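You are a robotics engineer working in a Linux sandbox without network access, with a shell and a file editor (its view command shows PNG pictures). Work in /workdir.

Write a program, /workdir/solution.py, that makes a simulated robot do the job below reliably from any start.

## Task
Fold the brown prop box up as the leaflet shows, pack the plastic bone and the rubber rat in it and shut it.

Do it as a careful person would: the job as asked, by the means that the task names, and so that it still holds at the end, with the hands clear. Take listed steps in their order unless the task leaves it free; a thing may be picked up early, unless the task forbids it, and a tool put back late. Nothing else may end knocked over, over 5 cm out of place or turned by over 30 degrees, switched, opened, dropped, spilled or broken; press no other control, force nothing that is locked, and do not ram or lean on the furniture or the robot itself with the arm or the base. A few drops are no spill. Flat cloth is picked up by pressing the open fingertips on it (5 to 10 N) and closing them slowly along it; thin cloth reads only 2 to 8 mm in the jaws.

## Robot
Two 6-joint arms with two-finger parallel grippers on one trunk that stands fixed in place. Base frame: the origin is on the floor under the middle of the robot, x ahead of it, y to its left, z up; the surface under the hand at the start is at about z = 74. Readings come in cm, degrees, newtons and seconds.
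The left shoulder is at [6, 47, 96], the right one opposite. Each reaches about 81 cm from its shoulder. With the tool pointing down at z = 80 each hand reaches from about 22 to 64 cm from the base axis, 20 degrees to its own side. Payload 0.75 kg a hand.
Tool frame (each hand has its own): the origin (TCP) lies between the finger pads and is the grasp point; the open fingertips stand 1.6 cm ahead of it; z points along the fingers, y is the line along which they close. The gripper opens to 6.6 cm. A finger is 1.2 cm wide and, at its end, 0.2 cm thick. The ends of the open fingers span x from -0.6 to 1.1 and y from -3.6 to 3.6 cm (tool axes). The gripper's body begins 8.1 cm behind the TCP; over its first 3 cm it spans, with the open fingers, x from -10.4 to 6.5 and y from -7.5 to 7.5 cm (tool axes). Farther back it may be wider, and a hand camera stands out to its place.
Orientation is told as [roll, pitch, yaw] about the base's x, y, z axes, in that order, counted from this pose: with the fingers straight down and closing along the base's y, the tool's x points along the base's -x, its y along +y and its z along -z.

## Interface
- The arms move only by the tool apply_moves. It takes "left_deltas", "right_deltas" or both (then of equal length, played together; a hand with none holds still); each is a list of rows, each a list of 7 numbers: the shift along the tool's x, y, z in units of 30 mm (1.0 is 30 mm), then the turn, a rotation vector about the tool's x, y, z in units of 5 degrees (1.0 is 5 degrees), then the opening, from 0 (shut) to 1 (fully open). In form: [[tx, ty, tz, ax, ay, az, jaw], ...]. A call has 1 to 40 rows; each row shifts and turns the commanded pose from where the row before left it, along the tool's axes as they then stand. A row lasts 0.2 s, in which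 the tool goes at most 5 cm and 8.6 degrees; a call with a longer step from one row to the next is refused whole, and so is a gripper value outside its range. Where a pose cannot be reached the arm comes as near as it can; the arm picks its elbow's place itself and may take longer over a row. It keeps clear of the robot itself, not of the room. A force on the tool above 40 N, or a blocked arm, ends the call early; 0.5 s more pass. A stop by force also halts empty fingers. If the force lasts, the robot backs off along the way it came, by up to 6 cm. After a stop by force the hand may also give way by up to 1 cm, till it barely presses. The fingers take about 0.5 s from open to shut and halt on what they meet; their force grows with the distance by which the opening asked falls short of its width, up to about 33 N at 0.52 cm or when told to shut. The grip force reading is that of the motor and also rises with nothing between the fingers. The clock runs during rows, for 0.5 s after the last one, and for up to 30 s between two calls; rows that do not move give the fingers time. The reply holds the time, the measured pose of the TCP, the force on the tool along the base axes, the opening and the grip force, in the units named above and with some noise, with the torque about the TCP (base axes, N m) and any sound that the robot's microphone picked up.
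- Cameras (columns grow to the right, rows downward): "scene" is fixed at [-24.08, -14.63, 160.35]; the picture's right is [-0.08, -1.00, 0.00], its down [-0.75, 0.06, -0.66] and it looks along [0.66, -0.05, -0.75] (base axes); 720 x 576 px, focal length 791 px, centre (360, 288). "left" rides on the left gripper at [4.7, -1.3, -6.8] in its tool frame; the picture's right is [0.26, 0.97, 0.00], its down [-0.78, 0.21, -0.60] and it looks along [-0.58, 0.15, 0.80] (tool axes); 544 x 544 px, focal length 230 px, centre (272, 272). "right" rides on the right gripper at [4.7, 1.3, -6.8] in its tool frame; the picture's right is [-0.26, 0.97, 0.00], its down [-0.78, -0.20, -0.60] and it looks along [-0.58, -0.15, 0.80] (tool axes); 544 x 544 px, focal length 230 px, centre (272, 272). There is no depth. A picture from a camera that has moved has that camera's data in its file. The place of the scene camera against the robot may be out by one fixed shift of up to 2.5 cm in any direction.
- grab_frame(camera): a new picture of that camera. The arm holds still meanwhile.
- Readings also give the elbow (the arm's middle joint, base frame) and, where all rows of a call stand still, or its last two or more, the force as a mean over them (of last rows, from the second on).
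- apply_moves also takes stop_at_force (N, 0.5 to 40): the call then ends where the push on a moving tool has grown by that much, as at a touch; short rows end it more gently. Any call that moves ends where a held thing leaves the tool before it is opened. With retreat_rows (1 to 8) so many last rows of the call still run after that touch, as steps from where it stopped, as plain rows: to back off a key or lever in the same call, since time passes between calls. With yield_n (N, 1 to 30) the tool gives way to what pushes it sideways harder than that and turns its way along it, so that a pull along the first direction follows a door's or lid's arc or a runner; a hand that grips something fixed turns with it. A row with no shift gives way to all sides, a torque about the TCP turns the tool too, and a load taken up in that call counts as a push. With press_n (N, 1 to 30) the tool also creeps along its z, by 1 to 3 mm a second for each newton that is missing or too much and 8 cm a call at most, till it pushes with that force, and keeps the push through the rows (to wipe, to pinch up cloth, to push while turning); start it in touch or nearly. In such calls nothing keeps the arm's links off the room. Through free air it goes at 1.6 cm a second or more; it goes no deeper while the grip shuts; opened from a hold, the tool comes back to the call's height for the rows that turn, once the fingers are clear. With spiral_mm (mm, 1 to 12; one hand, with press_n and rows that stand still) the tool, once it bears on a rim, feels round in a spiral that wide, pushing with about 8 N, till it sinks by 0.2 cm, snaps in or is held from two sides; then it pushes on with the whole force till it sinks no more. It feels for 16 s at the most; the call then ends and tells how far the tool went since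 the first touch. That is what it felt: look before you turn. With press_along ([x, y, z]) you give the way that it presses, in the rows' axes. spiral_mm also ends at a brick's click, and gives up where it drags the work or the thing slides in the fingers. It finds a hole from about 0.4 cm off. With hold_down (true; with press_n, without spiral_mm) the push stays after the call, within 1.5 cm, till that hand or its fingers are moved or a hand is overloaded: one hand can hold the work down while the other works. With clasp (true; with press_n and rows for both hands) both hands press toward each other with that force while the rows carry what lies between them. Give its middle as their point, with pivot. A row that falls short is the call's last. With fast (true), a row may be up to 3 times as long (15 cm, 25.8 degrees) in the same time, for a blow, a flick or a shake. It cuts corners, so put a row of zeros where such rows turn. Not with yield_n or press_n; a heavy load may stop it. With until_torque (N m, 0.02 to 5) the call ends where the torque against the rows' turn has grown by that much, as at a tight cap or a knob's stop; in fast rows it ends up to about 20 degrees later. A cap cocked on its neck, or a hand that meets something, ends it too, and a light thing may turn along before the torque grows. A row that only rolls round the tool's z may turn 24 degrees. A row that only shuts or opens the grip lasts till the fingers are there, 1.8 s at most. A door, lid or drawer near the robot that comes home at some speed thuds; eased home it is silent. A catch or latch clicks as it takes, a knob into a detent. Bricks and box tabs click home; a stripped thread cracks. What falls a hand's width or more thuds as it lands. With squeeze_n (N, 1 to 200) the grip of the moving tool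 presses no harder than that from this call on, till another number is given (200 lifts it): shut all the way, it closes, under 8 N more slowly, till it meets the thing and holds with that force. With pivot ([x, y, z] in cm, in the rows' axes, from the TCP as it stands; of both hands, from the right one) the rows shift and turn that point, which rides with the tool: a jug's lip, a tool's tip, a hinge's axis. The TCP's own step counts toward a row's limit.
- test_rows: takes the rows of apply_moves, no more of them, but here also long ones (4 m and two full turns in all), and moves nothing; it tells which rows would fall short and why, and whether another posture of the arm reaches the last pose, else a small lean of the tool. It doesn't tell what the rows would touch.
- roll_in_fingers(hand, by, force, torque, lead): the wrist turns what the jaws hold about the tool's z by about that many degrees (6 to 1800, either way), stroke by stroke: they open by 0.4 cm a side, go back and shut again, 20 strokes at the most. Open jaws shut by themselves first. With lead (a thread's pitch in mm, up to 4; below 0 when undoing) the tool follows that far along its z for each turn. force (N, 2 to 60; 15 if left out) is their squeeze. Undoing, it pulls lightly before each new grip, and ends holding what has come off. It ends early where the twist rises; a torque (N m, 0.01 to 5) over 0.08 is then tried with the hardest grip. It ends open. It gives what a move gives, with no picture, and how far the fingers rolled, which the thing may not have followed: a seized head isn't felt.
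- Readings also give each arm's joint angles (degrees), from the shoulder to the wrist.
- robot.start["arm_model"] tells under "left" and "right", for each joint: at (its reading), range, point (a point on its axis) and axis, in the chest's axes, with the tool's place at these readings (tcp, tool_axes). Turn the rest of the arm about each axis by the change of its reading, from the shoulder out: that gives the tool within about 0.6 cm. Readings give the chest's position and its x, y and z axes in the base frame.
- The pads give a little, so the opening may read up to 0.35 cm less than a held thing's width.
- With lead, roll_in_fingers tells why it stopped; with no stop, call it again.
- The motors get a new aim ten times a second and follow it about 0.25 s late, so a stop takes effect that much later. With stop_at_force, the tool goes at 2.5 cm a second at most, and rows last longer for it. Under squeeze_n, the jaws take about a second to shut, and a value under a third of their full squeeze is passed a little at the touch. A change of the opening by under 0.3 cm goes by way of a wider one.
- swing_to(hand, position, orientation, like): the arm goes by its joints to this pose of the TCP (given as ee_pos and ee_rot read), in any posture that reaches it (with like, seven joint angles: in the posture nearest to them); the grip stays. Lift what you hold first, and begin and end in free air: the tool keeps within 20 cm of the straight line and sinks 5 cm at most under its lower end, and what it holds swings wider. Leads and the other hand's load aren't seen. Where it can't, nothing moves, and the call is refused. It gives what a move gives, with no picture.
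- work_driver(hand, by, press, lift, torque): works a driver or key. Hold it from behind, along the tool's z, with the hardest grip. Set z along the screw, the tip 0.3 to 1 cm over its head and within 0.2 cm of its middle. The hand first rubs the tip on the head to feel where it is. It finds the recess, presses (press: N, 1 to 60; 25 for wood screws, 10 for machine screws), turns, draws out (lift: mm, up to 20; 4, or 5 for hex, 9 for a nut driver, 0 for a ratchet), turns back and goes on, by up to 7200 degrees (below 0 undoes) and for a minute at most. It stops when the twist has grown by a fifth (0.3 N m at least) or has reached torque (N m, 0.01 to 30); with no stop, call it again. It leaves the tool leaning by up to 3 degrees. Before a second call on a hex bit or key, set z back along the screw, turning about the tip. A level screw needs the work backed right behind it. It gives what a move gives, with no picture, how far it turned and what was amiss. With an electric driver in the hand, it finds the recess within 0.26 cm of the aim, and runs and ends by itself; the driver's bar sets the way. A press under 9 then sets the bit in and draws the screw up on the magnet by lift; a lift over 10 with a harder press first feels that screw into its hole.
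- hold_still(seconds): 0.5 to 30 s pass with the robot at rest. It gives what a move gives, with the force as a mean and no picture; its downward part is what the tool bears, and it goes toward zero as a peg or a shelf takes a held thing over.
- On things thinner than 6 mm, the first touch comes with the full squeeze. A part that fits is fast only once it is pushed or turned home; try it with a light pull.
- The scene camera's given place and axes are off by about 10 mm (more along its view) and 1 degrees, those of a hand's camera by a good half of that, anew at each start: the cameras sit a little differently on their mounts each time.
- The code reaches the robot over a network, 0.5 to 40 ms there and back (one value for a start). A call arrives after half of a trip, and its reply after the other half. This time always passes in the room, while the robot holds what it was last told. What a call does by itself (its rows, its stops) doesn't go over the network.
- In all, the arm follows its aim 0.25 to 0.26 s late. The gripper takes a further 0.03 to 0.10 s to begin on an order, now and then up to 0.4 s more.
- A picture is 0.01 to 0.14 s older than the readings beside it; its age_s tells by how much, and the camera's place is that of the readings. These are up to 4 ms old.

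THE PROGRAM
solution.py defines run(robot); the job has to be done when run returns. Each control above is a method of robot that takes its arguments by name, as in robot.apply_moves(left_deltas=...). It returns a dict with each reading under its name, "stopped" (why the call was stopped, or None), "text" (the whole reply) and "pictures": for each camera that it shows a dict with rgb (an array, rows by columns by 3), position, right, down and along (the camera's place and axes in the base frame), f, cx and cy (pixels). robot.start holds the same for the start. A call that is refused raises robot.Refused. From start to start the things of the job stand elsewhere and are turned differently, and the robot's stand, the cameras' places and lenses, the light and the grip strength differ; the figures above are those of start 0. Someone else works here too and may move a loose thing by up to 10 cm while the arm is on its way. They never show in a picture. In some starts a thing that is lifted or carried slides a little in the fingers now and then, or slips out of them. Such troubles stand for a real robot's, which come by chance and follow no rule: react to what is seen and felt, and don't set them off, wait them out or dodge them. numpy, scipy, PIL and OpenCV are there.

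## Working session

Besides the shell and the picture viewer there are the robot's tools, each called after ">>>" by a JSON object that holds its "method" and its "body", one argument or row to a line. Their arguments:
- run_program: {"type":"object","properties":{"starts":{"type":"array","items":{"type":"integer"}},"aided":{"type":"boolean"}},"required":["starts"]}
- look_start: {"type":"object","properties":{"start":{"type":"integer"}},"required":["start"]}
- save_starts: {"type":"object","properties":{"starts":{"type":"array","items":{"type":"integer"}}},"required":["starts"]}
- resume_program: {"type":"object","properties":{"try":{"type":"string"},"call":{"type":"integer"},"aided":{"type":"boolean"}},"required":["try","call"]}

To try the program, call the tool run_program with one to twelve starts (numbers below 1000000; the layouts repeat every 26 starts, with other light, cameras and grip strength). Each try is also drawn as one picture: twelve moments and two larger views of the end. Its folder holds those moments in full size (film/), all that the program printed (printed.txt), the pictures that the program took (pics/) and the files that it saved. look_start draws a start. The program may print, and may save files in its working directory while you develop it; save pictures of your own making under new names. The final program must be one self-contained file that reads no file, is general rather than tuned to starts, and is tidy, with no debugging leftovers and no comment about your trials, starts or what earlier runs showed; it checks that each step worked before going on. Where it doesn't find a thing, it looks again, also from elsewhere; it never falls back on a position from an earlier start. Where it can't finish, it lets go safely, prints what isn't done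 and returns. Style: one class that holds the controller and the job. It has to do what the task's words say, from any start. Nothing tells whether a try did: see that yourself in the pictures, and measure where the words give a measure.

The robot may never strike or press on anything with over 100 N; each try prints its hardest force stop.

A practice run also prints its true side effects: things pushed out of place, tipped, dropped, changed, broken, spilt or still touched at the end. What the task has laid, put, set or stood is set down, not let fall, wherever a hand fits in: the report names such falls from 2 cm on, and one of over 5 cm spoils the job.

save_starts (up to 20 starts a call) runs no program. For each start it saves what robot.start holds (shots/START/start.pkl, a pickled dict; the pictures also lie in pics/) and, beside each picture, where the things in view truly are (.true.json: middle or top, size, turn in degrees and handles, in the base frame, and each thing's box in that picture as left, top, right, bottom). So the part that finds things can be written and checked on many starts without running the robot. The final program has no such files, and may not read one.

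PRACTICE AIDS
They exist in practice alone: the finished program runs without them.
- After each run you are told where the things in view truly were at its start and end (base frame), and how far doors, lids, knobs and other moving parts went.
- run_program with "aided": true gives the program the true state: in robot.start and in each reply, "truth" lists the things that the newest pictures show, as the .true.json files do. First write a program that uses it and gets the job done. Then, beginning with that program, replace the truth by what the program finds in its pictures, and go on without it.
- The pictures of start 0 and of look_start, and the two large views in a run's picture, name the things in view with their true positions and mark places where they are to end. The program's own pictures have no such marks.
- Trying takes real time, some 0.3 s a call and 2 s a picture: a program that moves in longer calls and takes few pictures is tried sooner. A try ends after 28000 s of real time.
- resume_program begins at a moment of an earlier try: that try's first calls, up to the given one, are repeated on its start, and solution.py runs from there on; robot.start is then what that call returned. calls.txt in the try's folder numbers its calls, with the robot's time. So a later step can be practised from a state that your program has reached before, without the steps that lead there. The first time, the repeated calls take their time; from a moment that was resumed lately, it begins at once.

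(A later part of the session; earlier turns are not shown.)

```bash
cd /workdir; cat fin/f_core.py
```

```text
# ---------------------------------------------------------------- the controller and the job

class Stuck(Exception):
    """The job cannot go on."""


@dataclass
class Arm:
    q: np.ndarray               # the joint angles wanted
    sent: tuple                 # the pose last commanded
    jaw: float
    tip: tuple
    push: np.ndarray            # the force wanted, in base axes
    direction: np.ndarray       # the way each joint last went, which sets its friction
    bias: np.ndarray            # the learnt rest of each joint's lag
    bias_variance: np.ndarray


# The estimate: errors of both arms and of the scene camera, the box's x, y, yaw, and all fold angles
STATE = {'left': slice(0, 30), 'right': slice(30, 60), 'scene': slice(60, 66), 'box': slice(66, 69), 'folds': slice(69, 84)}
STATION_GRID = range(30, 55, 2), range(-34, 5, 2), range(-42, 43, 6)     # places considered for the box
STATIONS = np.array(list(product(*STATION_GRID)), float)
PARKED = {'left': (vec(21, 25, 103), about(2, -90) @ DOWN), 'right': (vec(29, -45, 104), DOWN)}


class BoxJob:
    def __init__(self, robot):
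        self.robot, self.reply = robot, robot.start
        self.arms = {h: Arm(read_joints(h, self.reply), read_pose(h, self.reply), self.reply[h + '_grip_width'], tuple(TIP),
                            np.zeros(3), np.zeros(6), np.zeros(6), np.ones(6)) for h in HANDS}
        self.state = np.zeros(84)
        self.state[STATE['box']] = 42, -12, 0
        self.doubt = np.diag(np.r_[ARM_ERROR, ARM_ERROR, [1.6] * 3, [.9] * 3, 12, 12, 25, [.2] * len(NAMES)] ** 2)
        self.colours = {}       # the table's colour as each camera sees it
        self.lenses = {}        # each hand's camera as a view in the tool's frame, with what the fingers hide
        self.room = None        # distance to whatever may stand in an arm's way, over the floor plan
        self.table = None       # distance to the edge of the free table top
        self.items = {}         # (x, y, yaw) of the things still on the table
        self.packed = {}        # (x, y, yaw) in the box frame of those in the box
        self.moves = Counter()  # how often each thing has been moved aside
        self.steps, self.margins = plan_steps(), {}
        self.studied = set()    # the hands whose errors have been measured
        self.fresh = None       # the camera that has seen the box since it was last touched
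        self.heard = ''         # the sounds since the front wall was first rolled
        self.locked = False     # whether the front wall has clicked home

    # ------------------------------------------------------------ driving the soft arms

    def call(self, control, **arguments):
        self.reply = getattr(self.robot, control)(**arguments)
        self.heard += ' '.join(line for line in self.reply['text'].split('\n') if line.startswith('heard'))
        return self.reply

    def wait(self, seconds):
        self.call('hold_still', seconds=seconds)

    def width(self, hand):
        return self.reply[hand + '_grip_width']

    def command(self, hand, share=1.):
        """The pose to command so that the arm, with its sag and friction, rests where wanted and pushes as wanted."""
        arm = self.arms[hand]
        tcp, tool, axes, points = forward(hand, arm.q)
        load = gravity_torque(tcp, tool, axes, points)[0] - 6.5
        trail, push = arm.direction * (FRICTION + [0, .1 * load, 0, 0, 0, 0]), share * arm.push
        if push.any():      # friction reads as force too: keep the two together under the robot's force stop
            friction = np.linalg.lstsq(np.hstack([cross(axes, tcp - points) / 100, axes]), trail * STIFFNESS, rcond=None)[0][:3]
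            shares = np.arange(1, .6, -.04)
            felt = np.linalg.norm(friction + shares[:, None] * push, axis=1)
            push = push * shares[np.argmax(felt < max(40, felt.min() + 1.5))]
        strain = cross(axes, tcp + tool @ arm.tip - points) / 100 @ push / STIFFNESS
        return forward(hand, arm.q + trail + strain + arm.bias - [0, .39 + .22 * load, .05, 0, 0, 0])[:2]

    def next_row(self, hand, share=1.):
        arm, (tcp, tool) = self.arms[hand], self.command(hand, share)
        position, frame = arm.sent
        shift, spin = frame.T @ (tcp - position), rotvec(frame.T @ tool)
        scale = 1 / max(1, np.linalg.norm(shift) / 4.8, np.linalg.norm(spin) / 8.4)
        arm.sent = position + frame @ shift * scale, frame @ turn(spin * scale)
        return [float(x) for x in (*(shift * scale / 3), *(spin * scale / 5), np.clip(arm.jaw / OPEN, 0, 1))]

    def play(self, hand, steps, learn=True, retries=2, smooth=False, **options):
        """Go through steps of (joint angles, push, jaw); where a call ends early, go on from there.  True if all were done."""
        arm, done, misses = self.arms[hand], 0, 0
        while True:
            start = read_joints(hand, self.reply)
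            at, run, rows, marks = arm.q if np.linalg.norm(arm.push) > 5 else start, np.zeros(6), [], []
            for i in range(done, len(steps)):
                change = steps[i][0] - at
                going = (change * arm.direction > 0) | (abs(change) > .12)
                direction = np.where(going, np.sign(change), arm.direction)
                run, at = (direction == arm.direction) * run + going * abs(change), np.where(going, steps[i][0], at)
                reverses, arm.direction = (abs(direction - arm.direction) * FRICTION).max() > .9, direction
                for step in [(arm.q, arm.push, arm.jaw)] * bool(reverses and not smooth) + [steps[i]] * (1 + (i == len(steps) - 1)):
                    arm.q, arm.push, arm.jaw = step
                    rows.append(self.next_row(hand))
                    marks.append((i, replace(arm)))
            last = self.send(hand, rows, **options)
            if last is None:
                break
            done, mark = marks[last]
            if self.reply['stopped']:
                self.resume(hand, steps[done][0] - (steps[done - 1][0] if done else start))
                retries -= 1
            else:       # out of reach: the robot's aim stays at the nearest pose that it can take
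                vars(arm).update(vars(mark))
                if not arm.push.any():
                    arm.q = read_joints(hand, self.reply)
                    arm.sent = self.command(hand)
                done, misses = done + 1, misses + 1
            if retries < 0 or misses > 8 or done == len(steps):
                return retries >= 0 and abs(steps[-1][0] - arm.q).max() < 3
        gripping = self.reply[hand + '_grip_force'] > 8 and self.width(hand) > .1
        if np.linalg.norm(arm.push) < 8 and not gripping and (learn or arm.push.any()):
            noise = vec(.15, .17, .3, .6, .3, .8) ** 2 + arm.push.any() * vec(1.2, .5, .3, 1, .8, .5) ** 2
            variance = arm.bias_variance + .03 * noise
            gain = variance / (variance + noise) * (run > .7)
            lag = np.clip(arm.q - read_joints(hand, self.reply), -2, 2)
            arm.bias, arm.bias_variance = arm.bias + gain * lag, variance * (1 - gain) + .01
        return True

    def send(self, hand, rows, **options):
        """Play rows; if they end early, gives the index of the last one."""
        for first in range(0, len(rows), 40):
            reply = self.call('apply_moves', **{hand + '_deltas': rows[first:first + 40]}, **options)
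            why = reply['stopped'] or ''.join(re.findall('out of reach.*', reply['text']))
            if why:
                row = re.search(r'row (\d+)', why)
                return min(len(rows) - 1, first + (int(row.group(1)) - 1 if row else 0))
        return None

    def resume(self, hand, heading):
        """A stop leaves both arms aimed where they stand: take that up, and press again with a hand that holds."""
        for h, arm in self.arms.items():
            arm.sent, arm.bias, arm.bias_variance = read_pose(h, self.reply), np.zeros(6), np.ones(6)
        arm = self.arms[hand]
        arm.q, arm.push, arm.direction = read_joints(hand, self.reply), np.zeros(3), np.zeros(6)
        arm.bias = np.clip(1.25 * heading, -FRICTION, FRICTION)
        for h in HANDS:
            if self.arms[h].push.any():
                self.call('apply_moves', **{h + '_deltas': [self.next_row(h, share) for share in (.3, .6, .8, 1, 1)]})

    def solve(self, hand, way, near=None):
        """Motor angles that truly bring the tool to a pose given in the box frame, or None."""
        goal = way.carried(*self.frame())
        tcp, tool = goal.tcp, goal.R
        for _ in range(2):
            q = joints_for(hand, tcp, tool, near)
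            if q is None:
                return None
            real_tcp, real_tool, _ = true_pose(hand, q, self.state[STATE[hand]])
            tcp, tool = tcp + goal.tcp - real_tcp, goal.R @ real_tool.T @ tool
        q = joints_for(hand, tcp, tool, near)
        return None if q is None or joint_margin(q) < -6 else np.clip(q, *(JOINT_RANGE + [3, -3]).T)

    def in_box(self, way):
        origin, frame = self.frame()
        return way.carried(-frame.T @ origin, frame.T)

    def here(self, hand, measured=False):
        """The hand's pose in the box frame: as wanted, or as read."""
        arm = self.arms[hand]
        tcp, tool, _ = true_pose(hand, read_joints(hand, self.reply) if measured else arm.q, self.state[STATE[hand]])
        return self.in_box(Way(tcp + tool @ arm.tip, tool, arm.jaw, arm.push, tip=arm.tip))

    def move(self, hand, *ways, step=2, **options):
        """Go in straight lines through poses given in the box frame."""
        arm, frame, steps = self.arms[hand], self.frame()[1], []
        arm.tip = ways[0].tip
        last, q = self.here(hand), arm.q
        for way in ways:
            spin, more = rotvec(way.R @ last.R.T), np.subtract(way.push, last.push)
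            count = int(np.ceil(max(way.rows, np.linalg.norm(way.p - last.p) / step, np.linalg.norm(spin) / 5,
                                    np.linalg.norm(more) / 4) - 1e-3))
            for t in np.arange(1, count + 1) / count:
                q = self.solve(hand, replace(way, p=last.p + t * (way.p - last.p), R=turn(t * spin) @ last.R), q)
                if q is None:
                    raise Stuck(f'the {hand} hand cannot reach its work')
                steps.append((q, (frame @ (last.push + t * more)).round(6), last.jaw + t * (way.jaw - last.jaw)))
            last = way
        return self.play(hand, steps, **options)

    def approach(self, hand, *ways):
        """A move that should touch nothing."""
        if not self.move(hand, *ways, retries=0):
            raise Stuck(f'the {hand} hand met something on its way')

    # ------------------------------------------------------------ free air

    def arm_margin(self, hand, tcp, tool, jaw=OPEN, reach=57):
        """How far (cm, roughly) any array of poses in the base frame is from the arm's limits and from obstacles."""
        q, elbow, stretch = inverse(hand, tcp, tool)
        corners = tcp[..., None, :] + GRIPPER_CORNERS @ np.swapaxes(tool, -1, -2)
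        trunk = np.min([np.maximum(corners[..., 0] - 19, corners[..., 2] - 86).min(-1), np.maximum(tcp[..., 0] - 21, tcp[..., 2] - 92),
                        np.linalg.norm((tcp - SHOULDER[hand])[..., :2], axis=-1) - 19], 0)
        margins = [joint_margin(q) / 4 - 1, (q[..., 4] - 12) / 4, reach - stretch, trunk, (corners[..., 2].min(-1) - TABLE_Z) * 3]
        if self.room is not None:
            balls, radii = hand_balls(tcp, tool, jaw)
            forearm = elbow[..., None, :] + (balls[..., len(GRIPPER) - 1, :] - elbow)[..., None, :] * np.arange(4)[:, None] / 4
            margins += [(floor_plan(self.room, balls) - radii).min(-1), floor_plan(self.room, forearm).min(-1) - 4]
        return np.min(margins, 0), q

    def card_points(self):
        """Points all over the box as it now stands, in the base frame."""
        origin, frame = self.frame()
        return origin + box_points(self.state[STATE['folds']]) @ frame.T

    def air_margin(self, hand, poses, jaw):
        """The margin of poses (TCP, axes) that are to touch nothing: not the box, the things or the other hand."""
        tcp, tool = (np.array(x) for x in zip(*poses))
        balls, radii = hand_balls(tcp, tool, jaw)
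        card = self.card_points()
        other = HANDS[hand == 'left']
        other_balls, other_radii = hand_balls(*forward(other, self.arms[other].q)[:2], self.arms[other].jaw)
        margins = [self.arm_margin(hand, tcp, tool, jaw, 60)[0] + 2,
                   (balls[..., 2] - radii).min(-1) - TABLE_Z - 3.5,
                   (np.linalg.norm(balls[:, :, None] - other_balls, axis=-1) - radii[:, None] - other_radii).min((1, 2)) - 2,
                   (cKDTree(card).query(balls)[0] - radii).min(-1) - 1]
        return np.min(margins, 0)

    def swing(self, hand, goal, jaw, **options):
        """Go to joint angles by the route that keeps best clear: direct, higher up, or drawn back."""
        arm = self.arms[hand]

        def detour(q, lift, pull):
            tcp, tool = forward(hand, q)[:2]
            return joints_for(hand, tcp + lift * UP - pull * unit((tcp - SHOULDER[hand]) * [1, 1, 0]), tool, q)

        def spread(route):
            stops, path = [arm.q, *route, goal], []
            for a, b in zip(stops, stops[1:]):
                (p0, r0), (p1, r1) = forward(hand, a)[:2], forward(hand, b)[:2]
                count = 1 + int(max(abs(b - a).max() / 6, np.linalg.norm(p1 - p0) / 3.5, np.linalg.norm(rotvec(r0.T @ r1)) / 6.5))
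                path += [a + (b - a) * t for t in np.arange(1, count + 1) / count]
            return path

        home = joints_for(hand, *PARKED[hand])
        detours = [[]] + [[detour(arm.q, *d), detour(goal, *d)] for d in ((6, 0), (13, 3), (6, 10), (13, 18))]
        detours += [[detour(arm.q, 8, 4), home, detour(goal, 8, 4)], [home]]
        ends = min(1, self.air_margin(hand, [forward(hand, q)[:2] for q in (arm.q, goal)], jaw).min() - .3)
        best = -np.inf, None
        for route in detours:
            if best[0] < ends and all(q is not None for q in route):
                path = spread(route)
                margin = self.air_margin(hand, [forward(hand, q)[:2] for q in path], jaw).min()
                if margin > best[0] + .2:
                    best = margin, path
        return self.play(hand, [(q, np.zeros(3), jaw) for q in best[1]], smooth=True, **options)

    def travel(self, hand, way, **options):
        goal = self.solve(hand, way)
        if goal is None:
            raise Stuck(f'the {hand} hand cannot reach its work')
        self.arms[hand].tip = way.tip
        return self.swing(hand, goal, way.jaw, **options)

    def park(self, hand):
        goal = joints_for(hand, *PARKED[hand])
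        if abs(goal - self.arms[hand].q).max() > 3:
            self.swing(hand, goal, OPEN)

    def draw_back(self, hand):
        """From the start pose: straight back towards the trunk before anything else."""
        tcp, tool = forward(hand, self.arms[hand].q)[:2]
        back = vec(min(tcp[0], PARKED[hand][0][0] + 4), tcp[1], max(tcp[2], 101))
        for position, axes in ((back, tool), (back, PARKED[hand][1])):
            self.move(hand, self.in_box(Way(position, axes, tip=(0, 0, 0))), step=3.5, smooth=True)
        self.park(hand)

    # ------------------------------------------------------------ keeping track of the box

    def frame(self):
        return box_frame(self.state[STATE['box']])

    def angle(self, name):
        return self.state[STATE['folds']][INDEX[name]]

    def spread(self, part):
        return np.sqrt(np.diag(self.doubt)[STATE[part]])

    def disturbed(self, shift=1.2, spin=3.):
        """The box has been touched: it may have slid, and its creases may have crept."""
        folds, self.fresh = self.state[STATE['folds']], None
        creep = np.where((folds > 3) & ~(self.locked & HELD_BY_TABS), 1.2, .15)
        self.doubt[66:, 66:] += np.diag(np.r_[shift, shift, spin, creep] ** 2)

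    def expect(self, name, angle, spread):
        i = STATE['folds'].start + INDEX[name]
        self.state[i], self.doubt[i], self.doubt[:, i] = angle, 0, 0
        self.doubt[i, i] = spread ** 2

    def shoot(self, camera):
        picture = self.robot.grab_frame(camera=camera)['pictures'][camera]
        return camera, picture, None if camera == 'scene' else read_joints(camera, self.reply)

    def camera(self, name, picture, q):
        """A camera's true axes (rows) and place in the base frame, and how they depend on the estimate."""
        error = self.state[STATE[name]]
        axes, eye = np.array([picture[k] for k in ('right', 'down', 'along')], float).T, np.array(picture['position'], float)
        if name == 'scene':
            axes, eye, jacobian = turn(error[3:]) @ axes, eye + error[:3], np.eye(6)
        else:
            read_tcp, read_tool = forward(name, q)[:2]
            tcp, tool, jacobian = true_pose(name, q, error)
            axes, eye = tool @ turn(error[9:12]) @ read_tool.T @ axes, tcp + tool @ (read_tool.T @ (eye - read_tcp) + error[6:9])
            jacobian[:3] += np.radians(cross(jacobian[3:].T, eye - tcp).T)
            jacobian[:3, 6:9] = jacobian[3:, 9:12] = tool
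        u, _, vt = np.linalg.svd(axes)
        return (u @ vt).T, eye, jacobian

    def view(self, shot):
        """A shot, prepared, with its camera in the base frame but heights counted from the table."""
        name, picture, q = shot
        axes, eye, _ = self.camera(*shot)
        view = prepare(picture, self.colours.get(name, np.zeros(3)))
        view.axes, view.eye = axes, eye - TABLE_Z * UP
        if name not in self.colours:
            rays = view.rays(np.moveaxis(np.indices(view.tint.shape)[::-1], 0, -1))
            ground = view.eye[:2] - rays[..., :2] * view.eye[2] / np.minimum(rays[..., 2:], -.01)
            where = (ground[..., 0] > 28) & (np.linalg.norm(ground - self.state[STATE['box']][:2] + [0, 6], axis=-1) < 28)
            colour = table_colour(picture['rgb'], where) if where.sum() > 5000 else None
            if colour is None:
                return None
            self.colours[name] = colour
            return self.view(shot)
        if name in HANDS:
            tcp, tool = forward(name, q)[:2]
            hidden = np.minimum(view.hidden, self.lenses.get(name, view).hidden)
            self.lenses[name] = replace(view, axes=axes @ tool, eye=tool.T @ (eye - tcp), hidden=hidden)
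        return view

    def interpret(self, shot, view, doubt, guess=None):
        """Fit the box to a shot, afresh or from a guessed change: share and number of points matched, estimate, doubt, change."""
        axes, eye, jacobian = self.camera(*shot)
        state, folds = self.state.copy(), self.state[STATE['folds']].copy()

        def from_box():
            origin, frame = box_frame(state[STATE['box']])
            view.axes, view.eye = axes @ frame, frame.T @ (eye - origin)
            return origin, frame

        origin, frame = from_box()
        shift, _, spin = np.sqrt(np.diag(doubt)[STATE['box']])
        if shift > 8:
            found = search_box(view, folds, min(2.5 * shift, 32), min(3 * spin, 72))
            state[STATE['box']] += *(frame[:2, :2] @ found[:2]), found[2]
            origin, frame = from_box()
        link = np.zeros((6 + len(NAMES), len(state)))
        link[:6, STATE[shot[0]]], link[6:, STATE['folds']] = jacobian, np.eye(len(NAMES))
        link[[0, 1, 5], [66, 67, 68]], link[:3, 68] = -1, -np.radians(cross(UP, eye - origin))
        link[:6] = np.kron(np.eye(2), frame.T) @ link[:6]
        prior = link @ doubt @ link.T + np.diag(np.r_[[.05] * 3, [.1] * 3, [.3] * len(NAMES)] ** 2)
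        if guess is None:
            change, left, hits, share = self.fit(view, folds, prior)
        else:
            change, left, hits, share = fit_edges(view, folds, prior, guess, (2.8, 2, 1.4, 1.1, 1))
            share *= change @ np.linalg.solve(prior, change) < 45
        gain = doubt @ link.T @ np.linalg.inv(prior)
        doubt = doubt - gain @ (prior - left) @ gain.T
        return share, hits, state + gain @ change, (doubt + doubt.T) / 2, change

    fit = staticmethod(fit_box)

    def update(self, shot, slack=5):
        """Correct the estimate by a shot.  False if it does not fit even with the box moved and its creases off by `slack`."""
        known, view = shot[0] in self.colours, self.view(shot)
        if view is None:
            return False
        fit = self.interpret(shot, view, self.doubt)
        if fit[0] < .82:
            worked = MOVED_BY @ (self.state[STATE['folds']] > 15)
            moved = self.interpret(shot, view, self.doubt + np.diag(np.r_[np.zeros(66), 5, 5, 10, slack * worked] ** 2))
            if moved[0] > max(fit[0] + .1, .78) and moved[1] > fit[1]:
                fit = self.interpret(shot, view, self.doubt, guess=moved[4])
                fit = moved if fit[0] < moved[0] - .05 else fit
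        share, hits, state, doubt, _ = fit
        if hits < 35 or share < .7:
            if not known:
                del self.colours[shot[0]]
            return False
        self.state, self.doubt, self.fresh = state, doubt, shot[0]
        return True

    def agreement(self, shot):
        """How well the estimate explains a shot."""
        (axes, eye, _), (origin, frame) = self.camera(*shot), self.frame()
        view = self.view(shot)
        return likeness(replace(view, axes=axes @ frame, eye=frame.T @ (eye - origin)), self.state[STATE['folds']]) if view else 0

    def look(self, camera, **options):
        return self.update(self.shoot(camera), **options)
```

```bash
cd /workdir; cat fin/g_plan.py fin/i_pack.py fin/j_run.py
```

```text
    # ------------------------------------------------------------ looking about

    def role_margins(self, role, poses, obstacles=None):
        """The margin of each of a role's options (columns) with its work at each of some poses (rows)."""
        origin, frame = box_frame(poses)
        tcp, tool = origin[:, None] + role.tcps @ np.swapaxes(frame, 1, 2), frame[:, None] @ role.tools
        margin, q = self.arm_margin(role.hand, tcp, tool, role.ways[0].jaw, role.reach)
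        if obstacles:
            centres, radii = hand_balls(tcp, tool, role.ways[0].jaw)
            margin = np.minimum(margin, 1 + 2 * (obstacles.query(centres, distance_upper_bound=7)[0] - radii).min(-1))
        wrapped = np.maximum.reduceat(q[..., 5], role.starts, 1) - np.minimum.reduceat(q[..., 5], role.starts, 1) > 215
        return np.minimum.reduceat(margin, role.starts, 1) - 9 * wrapped

    def in_the_clear(self, hand, ways):
        """Those of some poses in the box frame that the hand can take in free air, with their margins."""
        goals = [way.carried(*self.frame()) for way in ways]
        return self.air_margin(hand, [(goal.tcp, goal.R) for goal in goals], OPEN) - 1.5

    def overviews(self, hand, target, heights):
        """Poses from which a hand's camera sees a point of the box frame well, with the joint angles for them."""
        tools = [aim(lean(*down), vec(*polar(yaw), 0)) for down in [(0, 0), *product(range(0, 360, 60), (20, 38))] for yaw in range(0, 360, 30)]
        ways = [viewing(target, tool, height) for tool in tools if tool[2] @ [-.4, 0, .9] < -.66 for height in heights]
        margins = self.in_the_clear(hand, ways)
        found = [(way, self.solve(hand, way)) for way, margin in zip(ways, margins) if margin > min(1.5, margins.max() - 1)]
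        return [(way, q) for way, q in found if q is not None]

    def study(self, hand, count):
        """Look at the box from very different postures, which shows where the hand truly is against its readings."""
        self.studied.add(hand)
        self.park(HANDS[hand == 'left'])
        targets = ((0, 0), (0, -16)) if hand == 'right' else ((0, 4), (0, 12))
        postures = np.array([q for target in targets for _, q in self.overviews(hand, target, (9, 14))])
        if not len(postures):
            return
        steepness = [forward(hand, q)[1][2] @ [.4, 0, -.9] for q in postures]
        chosen, weight = [postures[np.argmax(steepness)]], vec(1, 1, 1, 1.5, 1.5, .5)
        while len(chosen) < count:
            chosen.append(postures[np.linalg.norm((postures[:, None] - chosen) * weight, axis=-1).min(1).argmax()])
        for q in chosen[:1] + sorted(chosen[1:], key=lambda q: q[5] * (1 if chosen[0][5] < 0 else -1)):
            self.swing(hand, q, OPEN)
            self.look(hand)

    def best_outlook(self, hand, outlooks):
        """Of some poses, and those higher up or nearer the box's middle, the one in the clear that shows the work best."""
        lens, spot, ways = self.lenses[hand], outlooks[0].p * [1, 1, 0], []
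        for way, inward, height in product(outlooks, (0, 4, 8), (0, 3, 6, 10)):
            ways.append(way.shifted(height * UP - inward * unit(spot + [0, 2, 0]), jaw=OPEN))
        margins = self.in_the_clear(hand, ways)

        def cost(way):
            view = replace(lens, axes=lens.axes @ way.R.T, eye=way.tcp + way.R @ lens.eye)
            return shortcoming(view, self.state[STATE['folds']], self.spread('folds'), spot) + .07 * np.linalg.norm(way.p - ways[0].p)

        return min((way for way, margin in zip(ways, margins) if margin > min(0, margins.max() - .1)), key=cost)

    def locate(self, hand, outlooks):
        """Look at the box with the hand turned as it will work; if that fails, from elsewhere."""
        here, near = self.here(hand), outlooks[0]
        if self.fresh == hand and np.linalg.norm(here.p - near.p) < 14 and np.linalg.norm(rotvec(here.R.T @ near.R)) < 25:
            return
        self.travel(hand, self.best_outlook(hand, outlooks))
        if not self.look(hand):
            self.find_box(hand)
            self.travel(hand, self.best_outlook(hand, outlooks))
            self.look(hand)

    def find_box(self, hand, slack=10):
        for height in (15, 21, 26):
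            postures = [q for _, q in self.overviews(hand, (0, -2), (height,))]
            for sign in (1, -1) if postures else ():
                self.swing(hand, min(postures, key=lambda q: abs(q[5] + 60 * sign) + abs(q[3]) + abs(q[4] - 80)), OPEN)
                if self.look(hand, slack=slack):
                    return
                slack = 22
        if not self.look('scene', slack=slack):
            raise Stuck('the box cannot be made out')

    def survey(self):
        """Find the box, the two things and the free part of the table."""
        for hand in ('right', 'left'):
            self.draw_back(hand)
        shots = [self.shoot('scene')]
        found = self.update(shots[0])
        for x, y, tilt, flip in ((37, -42, -25, 1), (39, -25, 0, 1), (40, -12, 20, 1), (40, -4, 42, 1), (37, -8, 32, -1)):
            self.swing('right', joints_for('right', vec(x, y, 104), aim(lean(90, tilt), vec(-flip, 0, 0))), OPEN)
            shots.append(self.shoot('right'))
            found |= self.update(shots[-1])
        if not found:
            self.find_box('right')
        views = [self.view(shot) for shot in shots if shot[0] in self.colours]
        sightings = {name: max((find_item(v, name, vec(48, 2), 30) for v in views), key=lambda x: x[0]) for name in (RAT, BONE)}
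        self.items = {name: pose for name, (score, pose) in sightings.items() if score > ITEM_SEEN}
        self.table, self.room = map_room(views, np.vstack([self.card_points()[:, :2], *map(item_points, self.items.values())]))
        for name in sightings.keys() - self.items.keys():
            self.find_thing(name)

    # ------------------------------------------------------------ where the box should lie

    def place_margin(self, step, poses):
        """How well the box lies on the table at some poses, as far as a step needs."""
        origin, frame = box_frame(poses)
        support, card = (origin[:, None, :2] + points[:, :2] @ np.swapaxes(frame[:, :2, :2], 1, 2) for points in (step.support, step.outline))
        return np.min([2 * floor_plan(self.table, support).min(1), floor_plan(self.table, card).min(1) + 9,
                       floor_plan(self.room, card).min(1) - 1.5, card[..., 1].min(1) + 62,
                       (card[..., 0] - np.where(step.outline[:, 2] > 1, 21, 17)).min(1)], 0)

    def step_margin(self, step, poses):
        margin = self.place_margin(step, poses)
        for role in step.roles:
            hopeful = np.flatnonzero(margin > -4)
            for part in np.array_split(hopeful, len(hopeful) // 400 + 1) if len(hopeful) else ():
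                margin[part] = np.minimum(margin[part], self.role_margins(role, poses[part]).max(1))
        return margin

    @staticmethod
    def item_gap(zone, poses, points):
        """The gap between a zone in the box frame, at some poses, and a thing along `points`."""
        local = (points - poses[..., None, :2]) @ about(2, poses[..., 2])[..., :2, :2]
        return zone.query(local, distance_upper_bound=12)[0].min(-1) - 2.3

    def route(self, name):
        """Where the box should lie for this step and each later one: well within reach, with few moves."""
        names = list(self.steps)[list(self.steps).index(name):]
        poses, values, value = np.vstack([self.state[STATE['box']], STATIONS]), [], np.zeros(1)
        for step in map(self.steps.get, names[::-1]):
            if step not in self.margins:
                grid = self.step_margin(step, STATIONS).reshape([len(axis) for axis in STATION_GRID])
                self.margins[step] = (grid - .3 * np.minimum(4, grid - minimum_filter(grid, 3))).ravel()
            margin = np.r_[self.step_margin(step, poses[:1]), self.margins[step]]
            cost = .12 * np.maximum(3 - margin, 0) ** 2 + 2 * np.maximum(.3 - margin, 0)
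            for thing, item in self.items.items():
                cost += (.3 + .4 * self.moves[thing]) * (self.item_gap(step.zone, poses, item_points(item)) < 1.5)
            if step is self.steps[name]:
                cost[0] -= .7 * (margin[0] > .8)
                cost += .06 * abs(poses[:, 2] - poses[0, 2]) * (not wall_pinches(self.state[STATE['folds']]))
            value = cost + np.minimum(value, value.min() + 1.3)
            values.insert(0, value)
        chosen = [0]
        for value in values:
            effort = abs(poses - poses[chosen[-1]]) @ [.01, .01, .02]
            chosen.append(np.argmin(value + effort + (effort > 0)))
        return dict(zip(names, poses[chosen[1:]]))

    def choose(self, name):
        """The best means for each role of a step, with the box where it is."""
        pose = self.state[STATE['box']][None]
        return [role.means[np.argmax(np.minimum(self.role_margins(role, pose)[0], 2.5) + role.merits)] for role in self.steps[name].roles]

    def arrange(self, name, outlooks):
        """Bring the box to where a step can be done, clear the way and have a close look; gives the means for the step."""
        step = self.steps[name]
        hand = step.roles[0].hand
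        for attempt in range(6):
            route = self.route(name)
            if self.clear_way(route):
                continue
            away = abs(route[name] - self.state[STATE['box']]) @ [1, 1, .25]
            if attempt < 5 and away > 3 * (self.step_margin(step, self.state[STATE['box']][None])[0] > -.3):
                self.drag(route[name])
                continue
            if hand not in self.studied:
                self.study(hand, 7)
            self.park(HANDS[hand == 'left'])
            before = self.state[STATE['box']].copy()
            self.locate(hand, outlooks(*self.choose(name)))
            if abs(self.state[STATE['box']] - before) @ [1, 1, .3] < 1.5:
                break
        if self.step_margin(step, self.state[STATE['box']][None])[0] < -2:
            raise Stuck(f'there is no room to fold the {name}')
        return self.choose(name)

    def drag_path(self, goal, pinched):
        """Poses from here to a goal; a card that is only pressed on turns only while it slides, so it goes round in circles."""
        start = self.state[STATE['box']]
        change = goal - start
        laps = 0 if pinched else np.ceil(max(0, abs(change[2]) / 1.5 - np.linalg.norm(change[:2]) - 3) / 14)
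        t = np.linspace(0, 1, 8 + 12 * int(laps))[:, None]
        return start + t * change + 2.2 * np.hstack([1 - cos(360 * laps * t), sin(360 * laps * t), 0 * t])

    def plan_drag(self, goal, ways, pinched):
        """The best of some holds on the box for taking it to a goal: its worth, the hold, and whether it is a pinch."""
        obstacles = cKDTree(raised_card(self.state[STATE['folds']]))
        options = [(way, [way, way.raised(7)], -2 * (1 + way.R[2, 2])) for way in ways if clearance(way, obstacles) > .6]
        if not options:
            return -99, None, pinched
        role, path = Role('right', options), self.drag_path(goal, pinched)
        origin, frame = box_frame(path)
        support = floor_plan(self.table, origin[:, None] + np.array([way.p for way in role.means]) @ np.swapaxes(frame, 1, 2))
        worth = np.minimum(self.role_margins(role, path), support - 4 + 99 * pinched).min(0).clip(None, 3) + role.merits
        return worth.max() + 2.4 * pinched, role.means[worth.argmax()], pinched

    def drag(self, goal):
        """Slide the box over the table: by a raised side wall, or else with both open fingertips pressed on it."""
        self.park('left')
        _, way, pinched = max(self.plan_drag(goal, wall_pinches(self.state[STATE['folds']]), True),
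                              self.plan_drag(goal, blank_presses(), False), key=lambda plan: plan[0])
        if way is None:
            raise Stuck('there is no hold on the box to move it by')
        self.locate('right', [way.raised(7)])
        self.approach('right', way.raised(6))
        if pinched:
            self.approach('right', way)
            held = way.raised(.15, jaw=0)
            self.move('right', replace(held, rows=6), squeeze_n=12, learn=False)
        else:
            held = replace(way, push=-11 * UP)
            self.touch_down('right', held)
        self.move('right', *(self.in_box(held.carried(*box_frame(pose))) for pose in self.drag_path(goal, pinched)), step=1.2, smooth=True)
        self.state[STATE['box']] = goal
        self.move('right', replace(way, rows=4), way.raised(1.3, rows=3), way.raised(7), learn=False)
        self.disturbed(*((.8, 2) if pinched else (1.5, 7)))
        self.locate('right', [way.raised(7)])

    def touch_down(self, hand, way):
        """Come down on the card and press as `way` says."""
        self.approach(hand, way.raised(1))
        self.move(hand, replace(way, push=-3 * UP, rows=3), replace(way, rows=4))

    def lift_off(self, hand, height=10):
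        way = self.here(hand)
        self.move(hand, way.raised(0, rows=4), way.raised(1.3, rows=3), way.raised(height), learn=False)

    # ------------------------------------------------------------ the bone and the rat

    def sight(self, name, shot, middle, half):
        """Look for a loose thing in a shot and note where it is."""
        view = self.view(shot)
        score, pose = find_item(view, name, middle, half) if view else (0, None)
        if score > ITEM_SEEN:
            self.items[name] = pose
        return score > ITEM_SEEN

    def find_thing(self, name):
        """Search for a loose thing: where it last was, then all over the table, with either hand's camera."""
        places = [pose[:2] for pose in [self.items.pop(name, None)] if pose is not None] + [vec(38, 12), vec(56, 14), vec(46, -12)]
        for height, place, hand in product((14, 22), places, HANDS):
            origin, frame = self.frame()
            postures = [q for _, q in self.overviews(hand, (place - origin[:2]) @ frame[:2, :2], (height,))]
            if postures:
                self.park(HANDS[hand == 'left'])
                self.swing(hand, min(postures, key=lambda q: abs(q[3:] - [0, 80, 90 * (height > 14)]).sum()), OPEN)
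                if self.sight(name, self.shoot(hand), place, 22):
                    return
        raise Stuck(f'the {name} is nowhere to be seen')

    def in_the_way(self, name):
        """Points on the raised card and on the other things, in the base frame."""
        origin, frame = self.frame()
        others = [pose for other, pose in self.items.items() if other != name] + [self.from_box(pose) for pose in self.packed.values()]
        bodies = [np.c_[item_points(pose) + side * polar(pose[2] + 90), [TABLE_Z + 2] * 5] for pose in others for side in (-1.2, 1.2)]
        return cKDTree(np.vstack([origin + raised_card(self.state[STATE['folds']]) @ frame.T, *bodies]))

    def from_box(self, pose):
        origin, frame = self.frame()
        return vec(*(origin[:2] + frame[:2, :2] @ pose[:2]), pose[2] + self.state[STATE['box']][2])

    def plan_carry(self, name, spots, merits, hands=HANDS):
        """The best way to take a thing to one of some spots: its margin, the hand, the spot and the hand's poses."""
        twists = np.repeat([0, -20, 20], 2)
        picks, obstacles, plans = self.items[name] + np.outer(twists + [0, 180] * 3, [0, 0, 1]), self.in_the_way(name), []
        for hand in hands if len(spots) else ():
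            role = grasp_role(hand)
            margin = np.minimum(self.role_margins(role, picks, obstacles)[:, None], self.role_margins(role, spots, obstacles))
            spin = wrap(spots[:, 2] - picks[:, 2:])
            worth = np.minimum(margin, 2) + role.merits + (merits - .003 * abs(spin) - .02 * abs(twists)[:, None])[..., None]
            for i, j, k in zip(*np.unravel_index(np.argsort(-worth, None)[:60], worth.shape)):
                path = picks[i] + np.linspace(0, 1, 7)[:, None] * vec(*(spots[j] - picks[i])[:2], spin[i, j])
                ways = [role.means[k].raised(7.5).carried(*box_frame(pose)) for pose in path]
                margins, q = self.arm_margin(hand, np.array([w.tcp for w in ways]), np.array([w.R for w in ways]), 3, 59.5)
                if margins.min() > min(0, margin[i, j, k]) - .5 and abs(np.diff(q, axis=0)).max() < 60:
                    plans.append((worth[i, j, k], margin[i, j, k], hand, path[-1], [self.in_box(w) for w in ways]))
                    break
        return max(plans, key=lambda plan: plan[0])[1:] if plans else (-9, None, None, None)

    def inspect(self, hand, way):
        """A shot of the place of a grasp, with the hand turned about as for the grasp."""
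        choices = list(product((0, 15, -15, 30, -30), (11, 15, 19)))
        ways = [viewing(way.p[:2], way.R @ about(1, tilt), height, .28) for tilt, height in choices]
        costs = [abs(tilt) / 30 + height / 8 + 15 * max(0, w.R[2] @ [-.3, 0, .95] + .8) for (tilt, height), w in zip(choices, ways)]
        self.travel(hand, ways[np.argmin(costs - 4 * np.minimum(self.in_the_clear(hand, ways), 0))])
        return self.shoot(hand)

    def pick_up(self, hand, pick):
        """Come down round a thing, a little to one side if a finger lands on it, and shut the fingers."""
        closing, fingers = pick.R[:, 1], pick.R[:, 2]
        self.travel(hand, pick.raised(7.5, jaw=OPEN))
        for aside in (0, 1, -1):
            grasp = pick.shifted(-aside * np.copysign(1, closing[2]) * closing * [1, 1, 0], jaw=OPEN)
            around = grasp.raised(1.6 * abs(closing[2]))
            self.move(hand, around.shifted(UP - 2.5 * fingers))
            self.move(hand, around, step=1)
            if self.here(hand, measured=True).p[2] < around.p[2] + .8:
                break
        self.move(hand, replace(grasp, jaw=0, rows=4), replace(grasp, jaw=0, rows=4), squeeze_n=16, learn=False)

    def carry(self, name, destinations, floor=0.):
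        """Take a thing to the best of the spots that `destinations` gives, and note where it ends up.  False if none can be reached."""
        for _ in range(4):
            margin, hand, spot, ways = self.plan_carry(name, *destinations())
            if margin < -2:
                return False
            if hand not in self.studied:
                self.study(hand, 7)
                continue
            self.park(HANDS[hand == 'left'])
            before = self.items[name]
            if not self.sight(name, self.inspect(hand, ways[0]), before[:2], 14):
                self.find_thing(name)
            if np.linalg.norm((self.items[name] - before)[:2]) < 3:
                break
        margin, hand, spot, ways = self.plan_carry(name, *destinations(), hands=[hand])
        if margin < -2:
            return False
        place = ways[-1].raised(floor - 7.4)
        self.pick_up(hand, ways[0].raised(-7.5))
        wide = min(self.width(hand) + 1.8, 5.4)
        for leg in (ways[:1], ways[1:], [place.raised(2), place]):
            if .7 < self.width(hand) < 5:
                if floor and leg[-1] is place:
                    self.look(hand, slack=0)
                self.move(hand, *(replace(way, jaw=0) for way in leg), step=3)
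        if not .7 < self.width(hand) < 5:
            here = self.here(hand)
            self.move(hand, replace(here, jaw=wide, rows=3), here.raised(max(1, 10 - here.p[2]), jaw=wide))
            self.items[name] = self.from_box(vec(*here.p[:2], 0))
            self.find_thing(name)
            return True
        self.items[name] = self.from_box(vec(*place.p[:2], spot[2] - self.state[STATE['box']][2]))
        self.move(hand, replace(place, jaw=0, rows=2), replace(place, jaw=wide, rows=4), place.raised(7, jaw=wide), place.raised(10, jaw=OPEN))
        self.disturbed(.3, 1)
        shot = self.inspect(hand, place)
        if floor:
            self.update(shot)
        self.sight(name, shot, self.items[name][:2], 6)
        return True

    def swept(self, route):
        """For each step of a route, the zones that it and the way there need, each with a pose of the box."""
        last = self.state[STATE['box']]
        for name, pose in route.items():
            step = self.steps[name]
            yield [(step.zone, pose)] + [(step.footprint, between) for between in np.linspace(last, pose, 6) if (pose != last).any()]
            last = pose

    def resting_places(self, name, route, least=-9):
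        """Spots on the table where a thing stays out of the way for as long as possible, and their merits."""
        spots = np.array(list(product(range(26, 68, 2), range(-44, 36, 2), range(0, 180, 30))), float)
        points = spots[:, None, :2] + np.arange(-4, 4.1, 2)[:, None] * polar(spots[:, 2]).T[:, None]
        gap, gaps = np.minimum(2 * floor_plan(self.table, points) - 5, 2 * floor_plan(self.room, points) - 9).min(1), []
        for pose in (pose for other, pose in self.items.items() if other != name):
            gap = np.minimum(gap, 2 * cKDTree(item_points(pose)).query(points)[0].min(1) - 10)
        for stage in self.swept(route):
            for zone, pose in stage:
                hopeful = gap > -2
                gap[hopeful] = np.minimum(gap[hopeful], self.item_gap(zone, pose, points[hopeful]))
            gaps.append(np.minimum(gap, 5))
        stretch = np.min([np.linalg.norm(spots[:, :2] - SHOULDER[hand][:2], axis=1) + 6 * (hand == 'right') for hand in HANDS], 0)
        merits = .6 * np.mean(gaps, 0) + 2 * np.minimum(gaps[0] - 1.5, 0) - .08 * stretch
        best = [i for i in np.argsort(-merits)[:80] if gaps[0][i] > least]
        return np.vstack([spots[best], spots[best] + [0, 0, 180]]), np.tile(merits[best], 2)

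    def clear_way(self, route):
        """Move aside a thing that lies in the way of a route's first step.  True if one was handled."""
        for name, pose in self.items.items():
            gap = min(self.item_gap(*needed, item_points(pose)) for needed in next(self.swept(route)))
            if self.moves[name] < 5 and gap < .5 and self.carry(name, partial(self.resting_places, name, route, gap + 1)):
                self.moves[name] += 1
                return True
        return False

    def slots(self):
        """Spots in the tray, clear of the wings and the flap that are to come down into it and of what is packed."""
        spots = np.array([(x, -1.3, yaw + half) for x in (-3.2, -2.6, 2.6, 3.2) for yaw in (80, 90, 100) for half in (0, 180)])
        gaps = np.array([min([tray_margin(spot)] + [cKDTree(item_points(pose)).query(item_points(spot))[0].min() - 4.4
                                                    for pose in self.packed.values()]) for spot in spots])
        return np.array([self.from_box(spot) for spot in spots]), np.minimum(gaps, 1) + 3 * np.minimum(gaps, 0)

    def pack(self, name):
        for attempt in range(6):
            if self.plan_carry(name, *self.slots())[0] < .3 and attempt in (0, 2):
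                self.carry(name, partial(self.resting_places, name, self.route('lid')))
                continue
            self.carry(name, self.slots, floor=.3)
            origin, frame = self.frame()
            pose = vec(*((self.items[name][:2] - origin[:2]) @ frame[:2, :2]), self.items[name][2] - self.state[STATE['box']][2])
            if tray_margin(pose) > -.8:
                self.packed[name] = pose
                del self.items[name]
                return
        raise Stuck(f'the {name} cannot be put in the box')

    # ------------------------------------------------------------ the job

    def stages(self):
        """Each stage's title, whether its result is in place, and its work."""
        yield 'finding the things', self.table is not None, self.survey
        yield 'measuring the right hand', 'right' in self.studied, partial(self.study, 'right', 7)
        for name in ('right side', 'left side'):
            yield f'raising the {name}', self.locked or self.angle(name) > 70, partial(self.crease, name, 81, 76, WALL_BENDING)
        for name in ('left front ear', 'right front ear', 'left back ear', 'right back ear'):
            yield f'turning the {name} in', self.locked or self.angle(name) > 64, partial(self.turn_ear, name)
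        yield 'creasing the top of the front wall', self.locked or self.inner_slope() > 38, self.bend_wall_top
        yield 'locking the front wall', self.locked, self.roll_front_wall
        for name in ('left lid wing', 'right lid wing'):
            yield f'raising the {name}', self.angle(name) > 80, partial(self.crease, name, 90, 84, WING_BENDING)
        yield 'creasing the lid flap', self.angle('lid flap') > 48, partial(self.crease, 'lid flap', 56, 50, WING_BENDING[:3])
        yield 'raising the back wall', self.angle('back wall') + self.angle('lid') > 16, self.raise_back_wall
        for name in (RAT, BONE):
            yield f'packing the {name}', name in self.packed, partial(self.pack, name)
        yield 'shutting the lid', self.lid_is_shut(), self.shut

    def perform(self, title, work):
        work()

    def run(self):
        """Go through the stages; after a setback, look at the box afresh and take up whatever is not in place."""
        setbacks, title = Counter(), None
        while max(setbacks.values(), default=0) < 3:
            try:
                if setbacks and self.table is not None:
                    self.disturbed(1.5, 4)
                    self.find_box('right')
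                for title, done, work in self.stages():
                    if not done:
                        self.perform(title, work)
                self.let_go()
                return
            except (Stuck, self.robot.Refused) as trouble:
                setbacks[title] += 1
                self.setback(title, trouble)
                self.let_go()
        print('Not done:', '; '.join(title for title, done, _ in self.stages() if not done))

    def setback(self, title, trouble):
        print(f'Setback in {title}: {trouble}')

    def let_go(self):
        """Stop pressing, set down whatever is held, and take both hands clear."""
        for hand in HANDS:
            way = self.here(hand, measured=True)
            with suppress(Stuck, self.robot.Refused):
                if way.p[2] < 12:
                    wide = min(OPEN, self.width(hand) + 1.5)
                    self.move(hand, way.raised(0, rows=3), way.raised(.3, jaw=wide, rows=3), way.raised(12 - way.p[2], jaw=wide), learn=False)
        for hand in HANDS:
            with suppress(self.robot.Refused):
                self.park(hand)
```

```bash
cd /workdir; for s in 1 7 12 16 17 20; do python3 lg.py 070_start$s 12 12 | cut -c1-400; done; cat t1.py; cat dry.py | head -60
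```

```text
    right, left = self.arrange('lid', lambda right, _: right.lid_outlooks())
                  ~~~~~~~~~~~~^^^^^^^^^^^^^^^^^^^^^^^^^^^^^^^^^^^^^^^^^^^^^^
  File "solution.py", line 1584, in arrange
    self.drag(route[name])
    ~~~~~~~~~^^^^^^^^^^^^^
  File "solution.py", line 2232, in drag
    def drag(s,goal): s.say(' drag',V(s.state[66:69],0),'->',V(goal,0)); super().drag(goal)
                                                                         ~~~~~~~~~~~~^^^^^^
  File "solution.py", line 1612, in drag
    role = Role('right', [(way, [way, way.raised(7)], -2 * (1 + way.R[2, 2])) for way in ways or blank_presses()
                          if clearance(way, obstacles) > .6])
  File "solution.py", line 910, in __init__
    self.means, groups, self.merits = zip(*options)
    ^^^^^^^^^^^^^^^^^^^^^^^^^^^^^^^
ValueError: not enough values to unpack (expected 3, got 0)






from dry import *
import collections
tray={'left side':82,'right side':82,'left front ear':78,'right front ear':78,'left back ear':84,'right back ear':84}
lock={**tray,'left side':90,'right side':90,'front wall':90,'wall top':92,'inner wall':88}; wings={**lock,'left lid wing':96,'right lid wing':96,'lid flap':68}
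def fw(s):
    left,holder=s.arrange('front wall',Across.front_outlooks); s.hold('right',holder,25); s.locate('left',left.front_outlooks())
    try: s.lift_front_wall(left)
    except Stuck as e:
        if 'reach' in str(e): raise
    s.roll_in(left); s.pull_home(left); s.lift_off('right')
def shut(s): s.lid_is_shut=lambda:True; s.shut()
def wt(s): s.bend_wall_top()
def cr(n,sch): return lambda s:(lambda f:(s.stroke(f,0,10,-.6),s.stroke(f,35,10,-.6,on_to=125),s.overbend(f,68,sch,1)))(s.arrange(n,Flap.outlooks)[0])
J={'left side':({},cr('left side',WALL_BENDING)),'right side':({},cr('right side',WALL_BENDING)),'left lid wing':(lock,cr('left lid wing',WING_BENDING)),'right lid wing':(lock,cr('right lid wing',WING_BENDING)),
'lid flap':(lock,cr('lid flap',WING_BENDING[:3])),'wall top':({**tray,'wall top':8},wt),'front wall':({**tray,'wall top':50},fw),'back wall':(wings,lambda s:s.raise_back_wall()),'lid':({**wings,'back wall':28},shut)}
for e in tray:
    if 'ear' in e: J[e]=({**tray,e:0},lambda s,e=e:s.turn_ear(e))
rng=np.random.default_rng(0); s0=Dry((40,-20,0))
for name in sys.argv[1:] or J:
    folds,work=J[name]; m=s0.step_margin(STEPS[name],STATIONS); ok=np.flatnonzero(m>1); res=collections.Counter(); ex=[]
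    for i in rng.choice(ok,14):
        s=Dry(STATIONS[i],folds); s.play_=s.play; allq=[]
        s.play=lambda h,st,**k:(allq.extend([] if k.get('smooth') else [(joint_margin(x[0]),abs(x[0]-y[0]).max(),x[0]) for x,y in zip(st[1:],st)]),s.play_(h,st,**k))[1]
        try: work(s); r='ok'
        except Stuck as e: r=str(e)[-14:]
        if 'reach' in r: ex.append((STATIONS[i],s.rec[-1][0],s.rec[-1][1].p.round(),s.arms[s.rec[-1][0]].q.round()))
        elif min(x[0] for x in allq)<3.1 or max(x[1] for x in allq)>22: r='limit'; ex.append((STATIONS[i],'lim',min(allq,key=lambda x:x[0])[2].round(),max(allq,key=lambda x:x[1])[1:][1].round()))
        res[r]+=1
    print(name,len(ok),dict(res),*ex[:2],flush=True)
import sys,pickle,types,numpy as np; sys.path.insert(0,'/workdir')
from solution import *
import solution as S
STEPS=plan_steps()
class Rob:
    class Refused(Exception): pass
    start=pickle.load(open('/workdir/shots/15/start.pkl','rb'))
class Dry(BoxJob):
    def __init__(s,pose,folds={},k=7):
        S.plan_steps=lambda:STEPS
        super().__init__(Rob()); s.reply=dict(s.reply); s.state[66:69]=pose; s.state[69:]=fold_vector(folds); s.rec=[]; s.Q=[]
        s.table,s.room,_,_=pickle.load(open(f'/workdir/v/map{k}.pkl','rb')); s.studied={'left','right'}
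        for h in HANDS: s.put(h,joints_for(h,*PARKED[h]))
    def put(s,h,q):
        s.arms[h].q=q; t,R=forward(h,q)[:2]; s.reply[h+'_ee_pos']=t; s.reply[h+'_ee_rot']=Rotation.from_matrix(R@DOWN).as_euler('xyz',degrees=True)
        g=SIDE[h]; x=q*[g,1,1,g,1,g]; s.reply[h+'_joint angles']=[x[0],x[1],0,*x[2:]]
    def play(s,hand,steps,**k):
        for q,push,jaw in steps:
            a=s.arms[hand]; a.q,a.push,a.jaw=q,push,jaw; s.next_row(hand); s.Q.append((hand,q,joints_for(hand,*a.sent,q),push))
        s.put(hand,steps[-1][0]); s.reply[hand+'_grip_width']=max(jaw,1.5); s.reply[hand+'_grip_force']=9; return True
    def wait(s,t): pass
    def width(s,h): return s.arms[h].jaw+1.2
    def locate(s,hand,outlooks): s.travel(hand,replace(outlooks[0],jaw=OPEN)); s.Q=[x for x in s.Q if x[3].any()]
    def arrange(s,name,outlooks):
        m=s.choose(name); s.locate(s.steps[name].roles[0].hand,outlooks(*m)); return m
    def move(s,hand,*ways,**k): s.rec+=[(hand,w) for w in ways]; return super().move(hand,*ways,**k)
```

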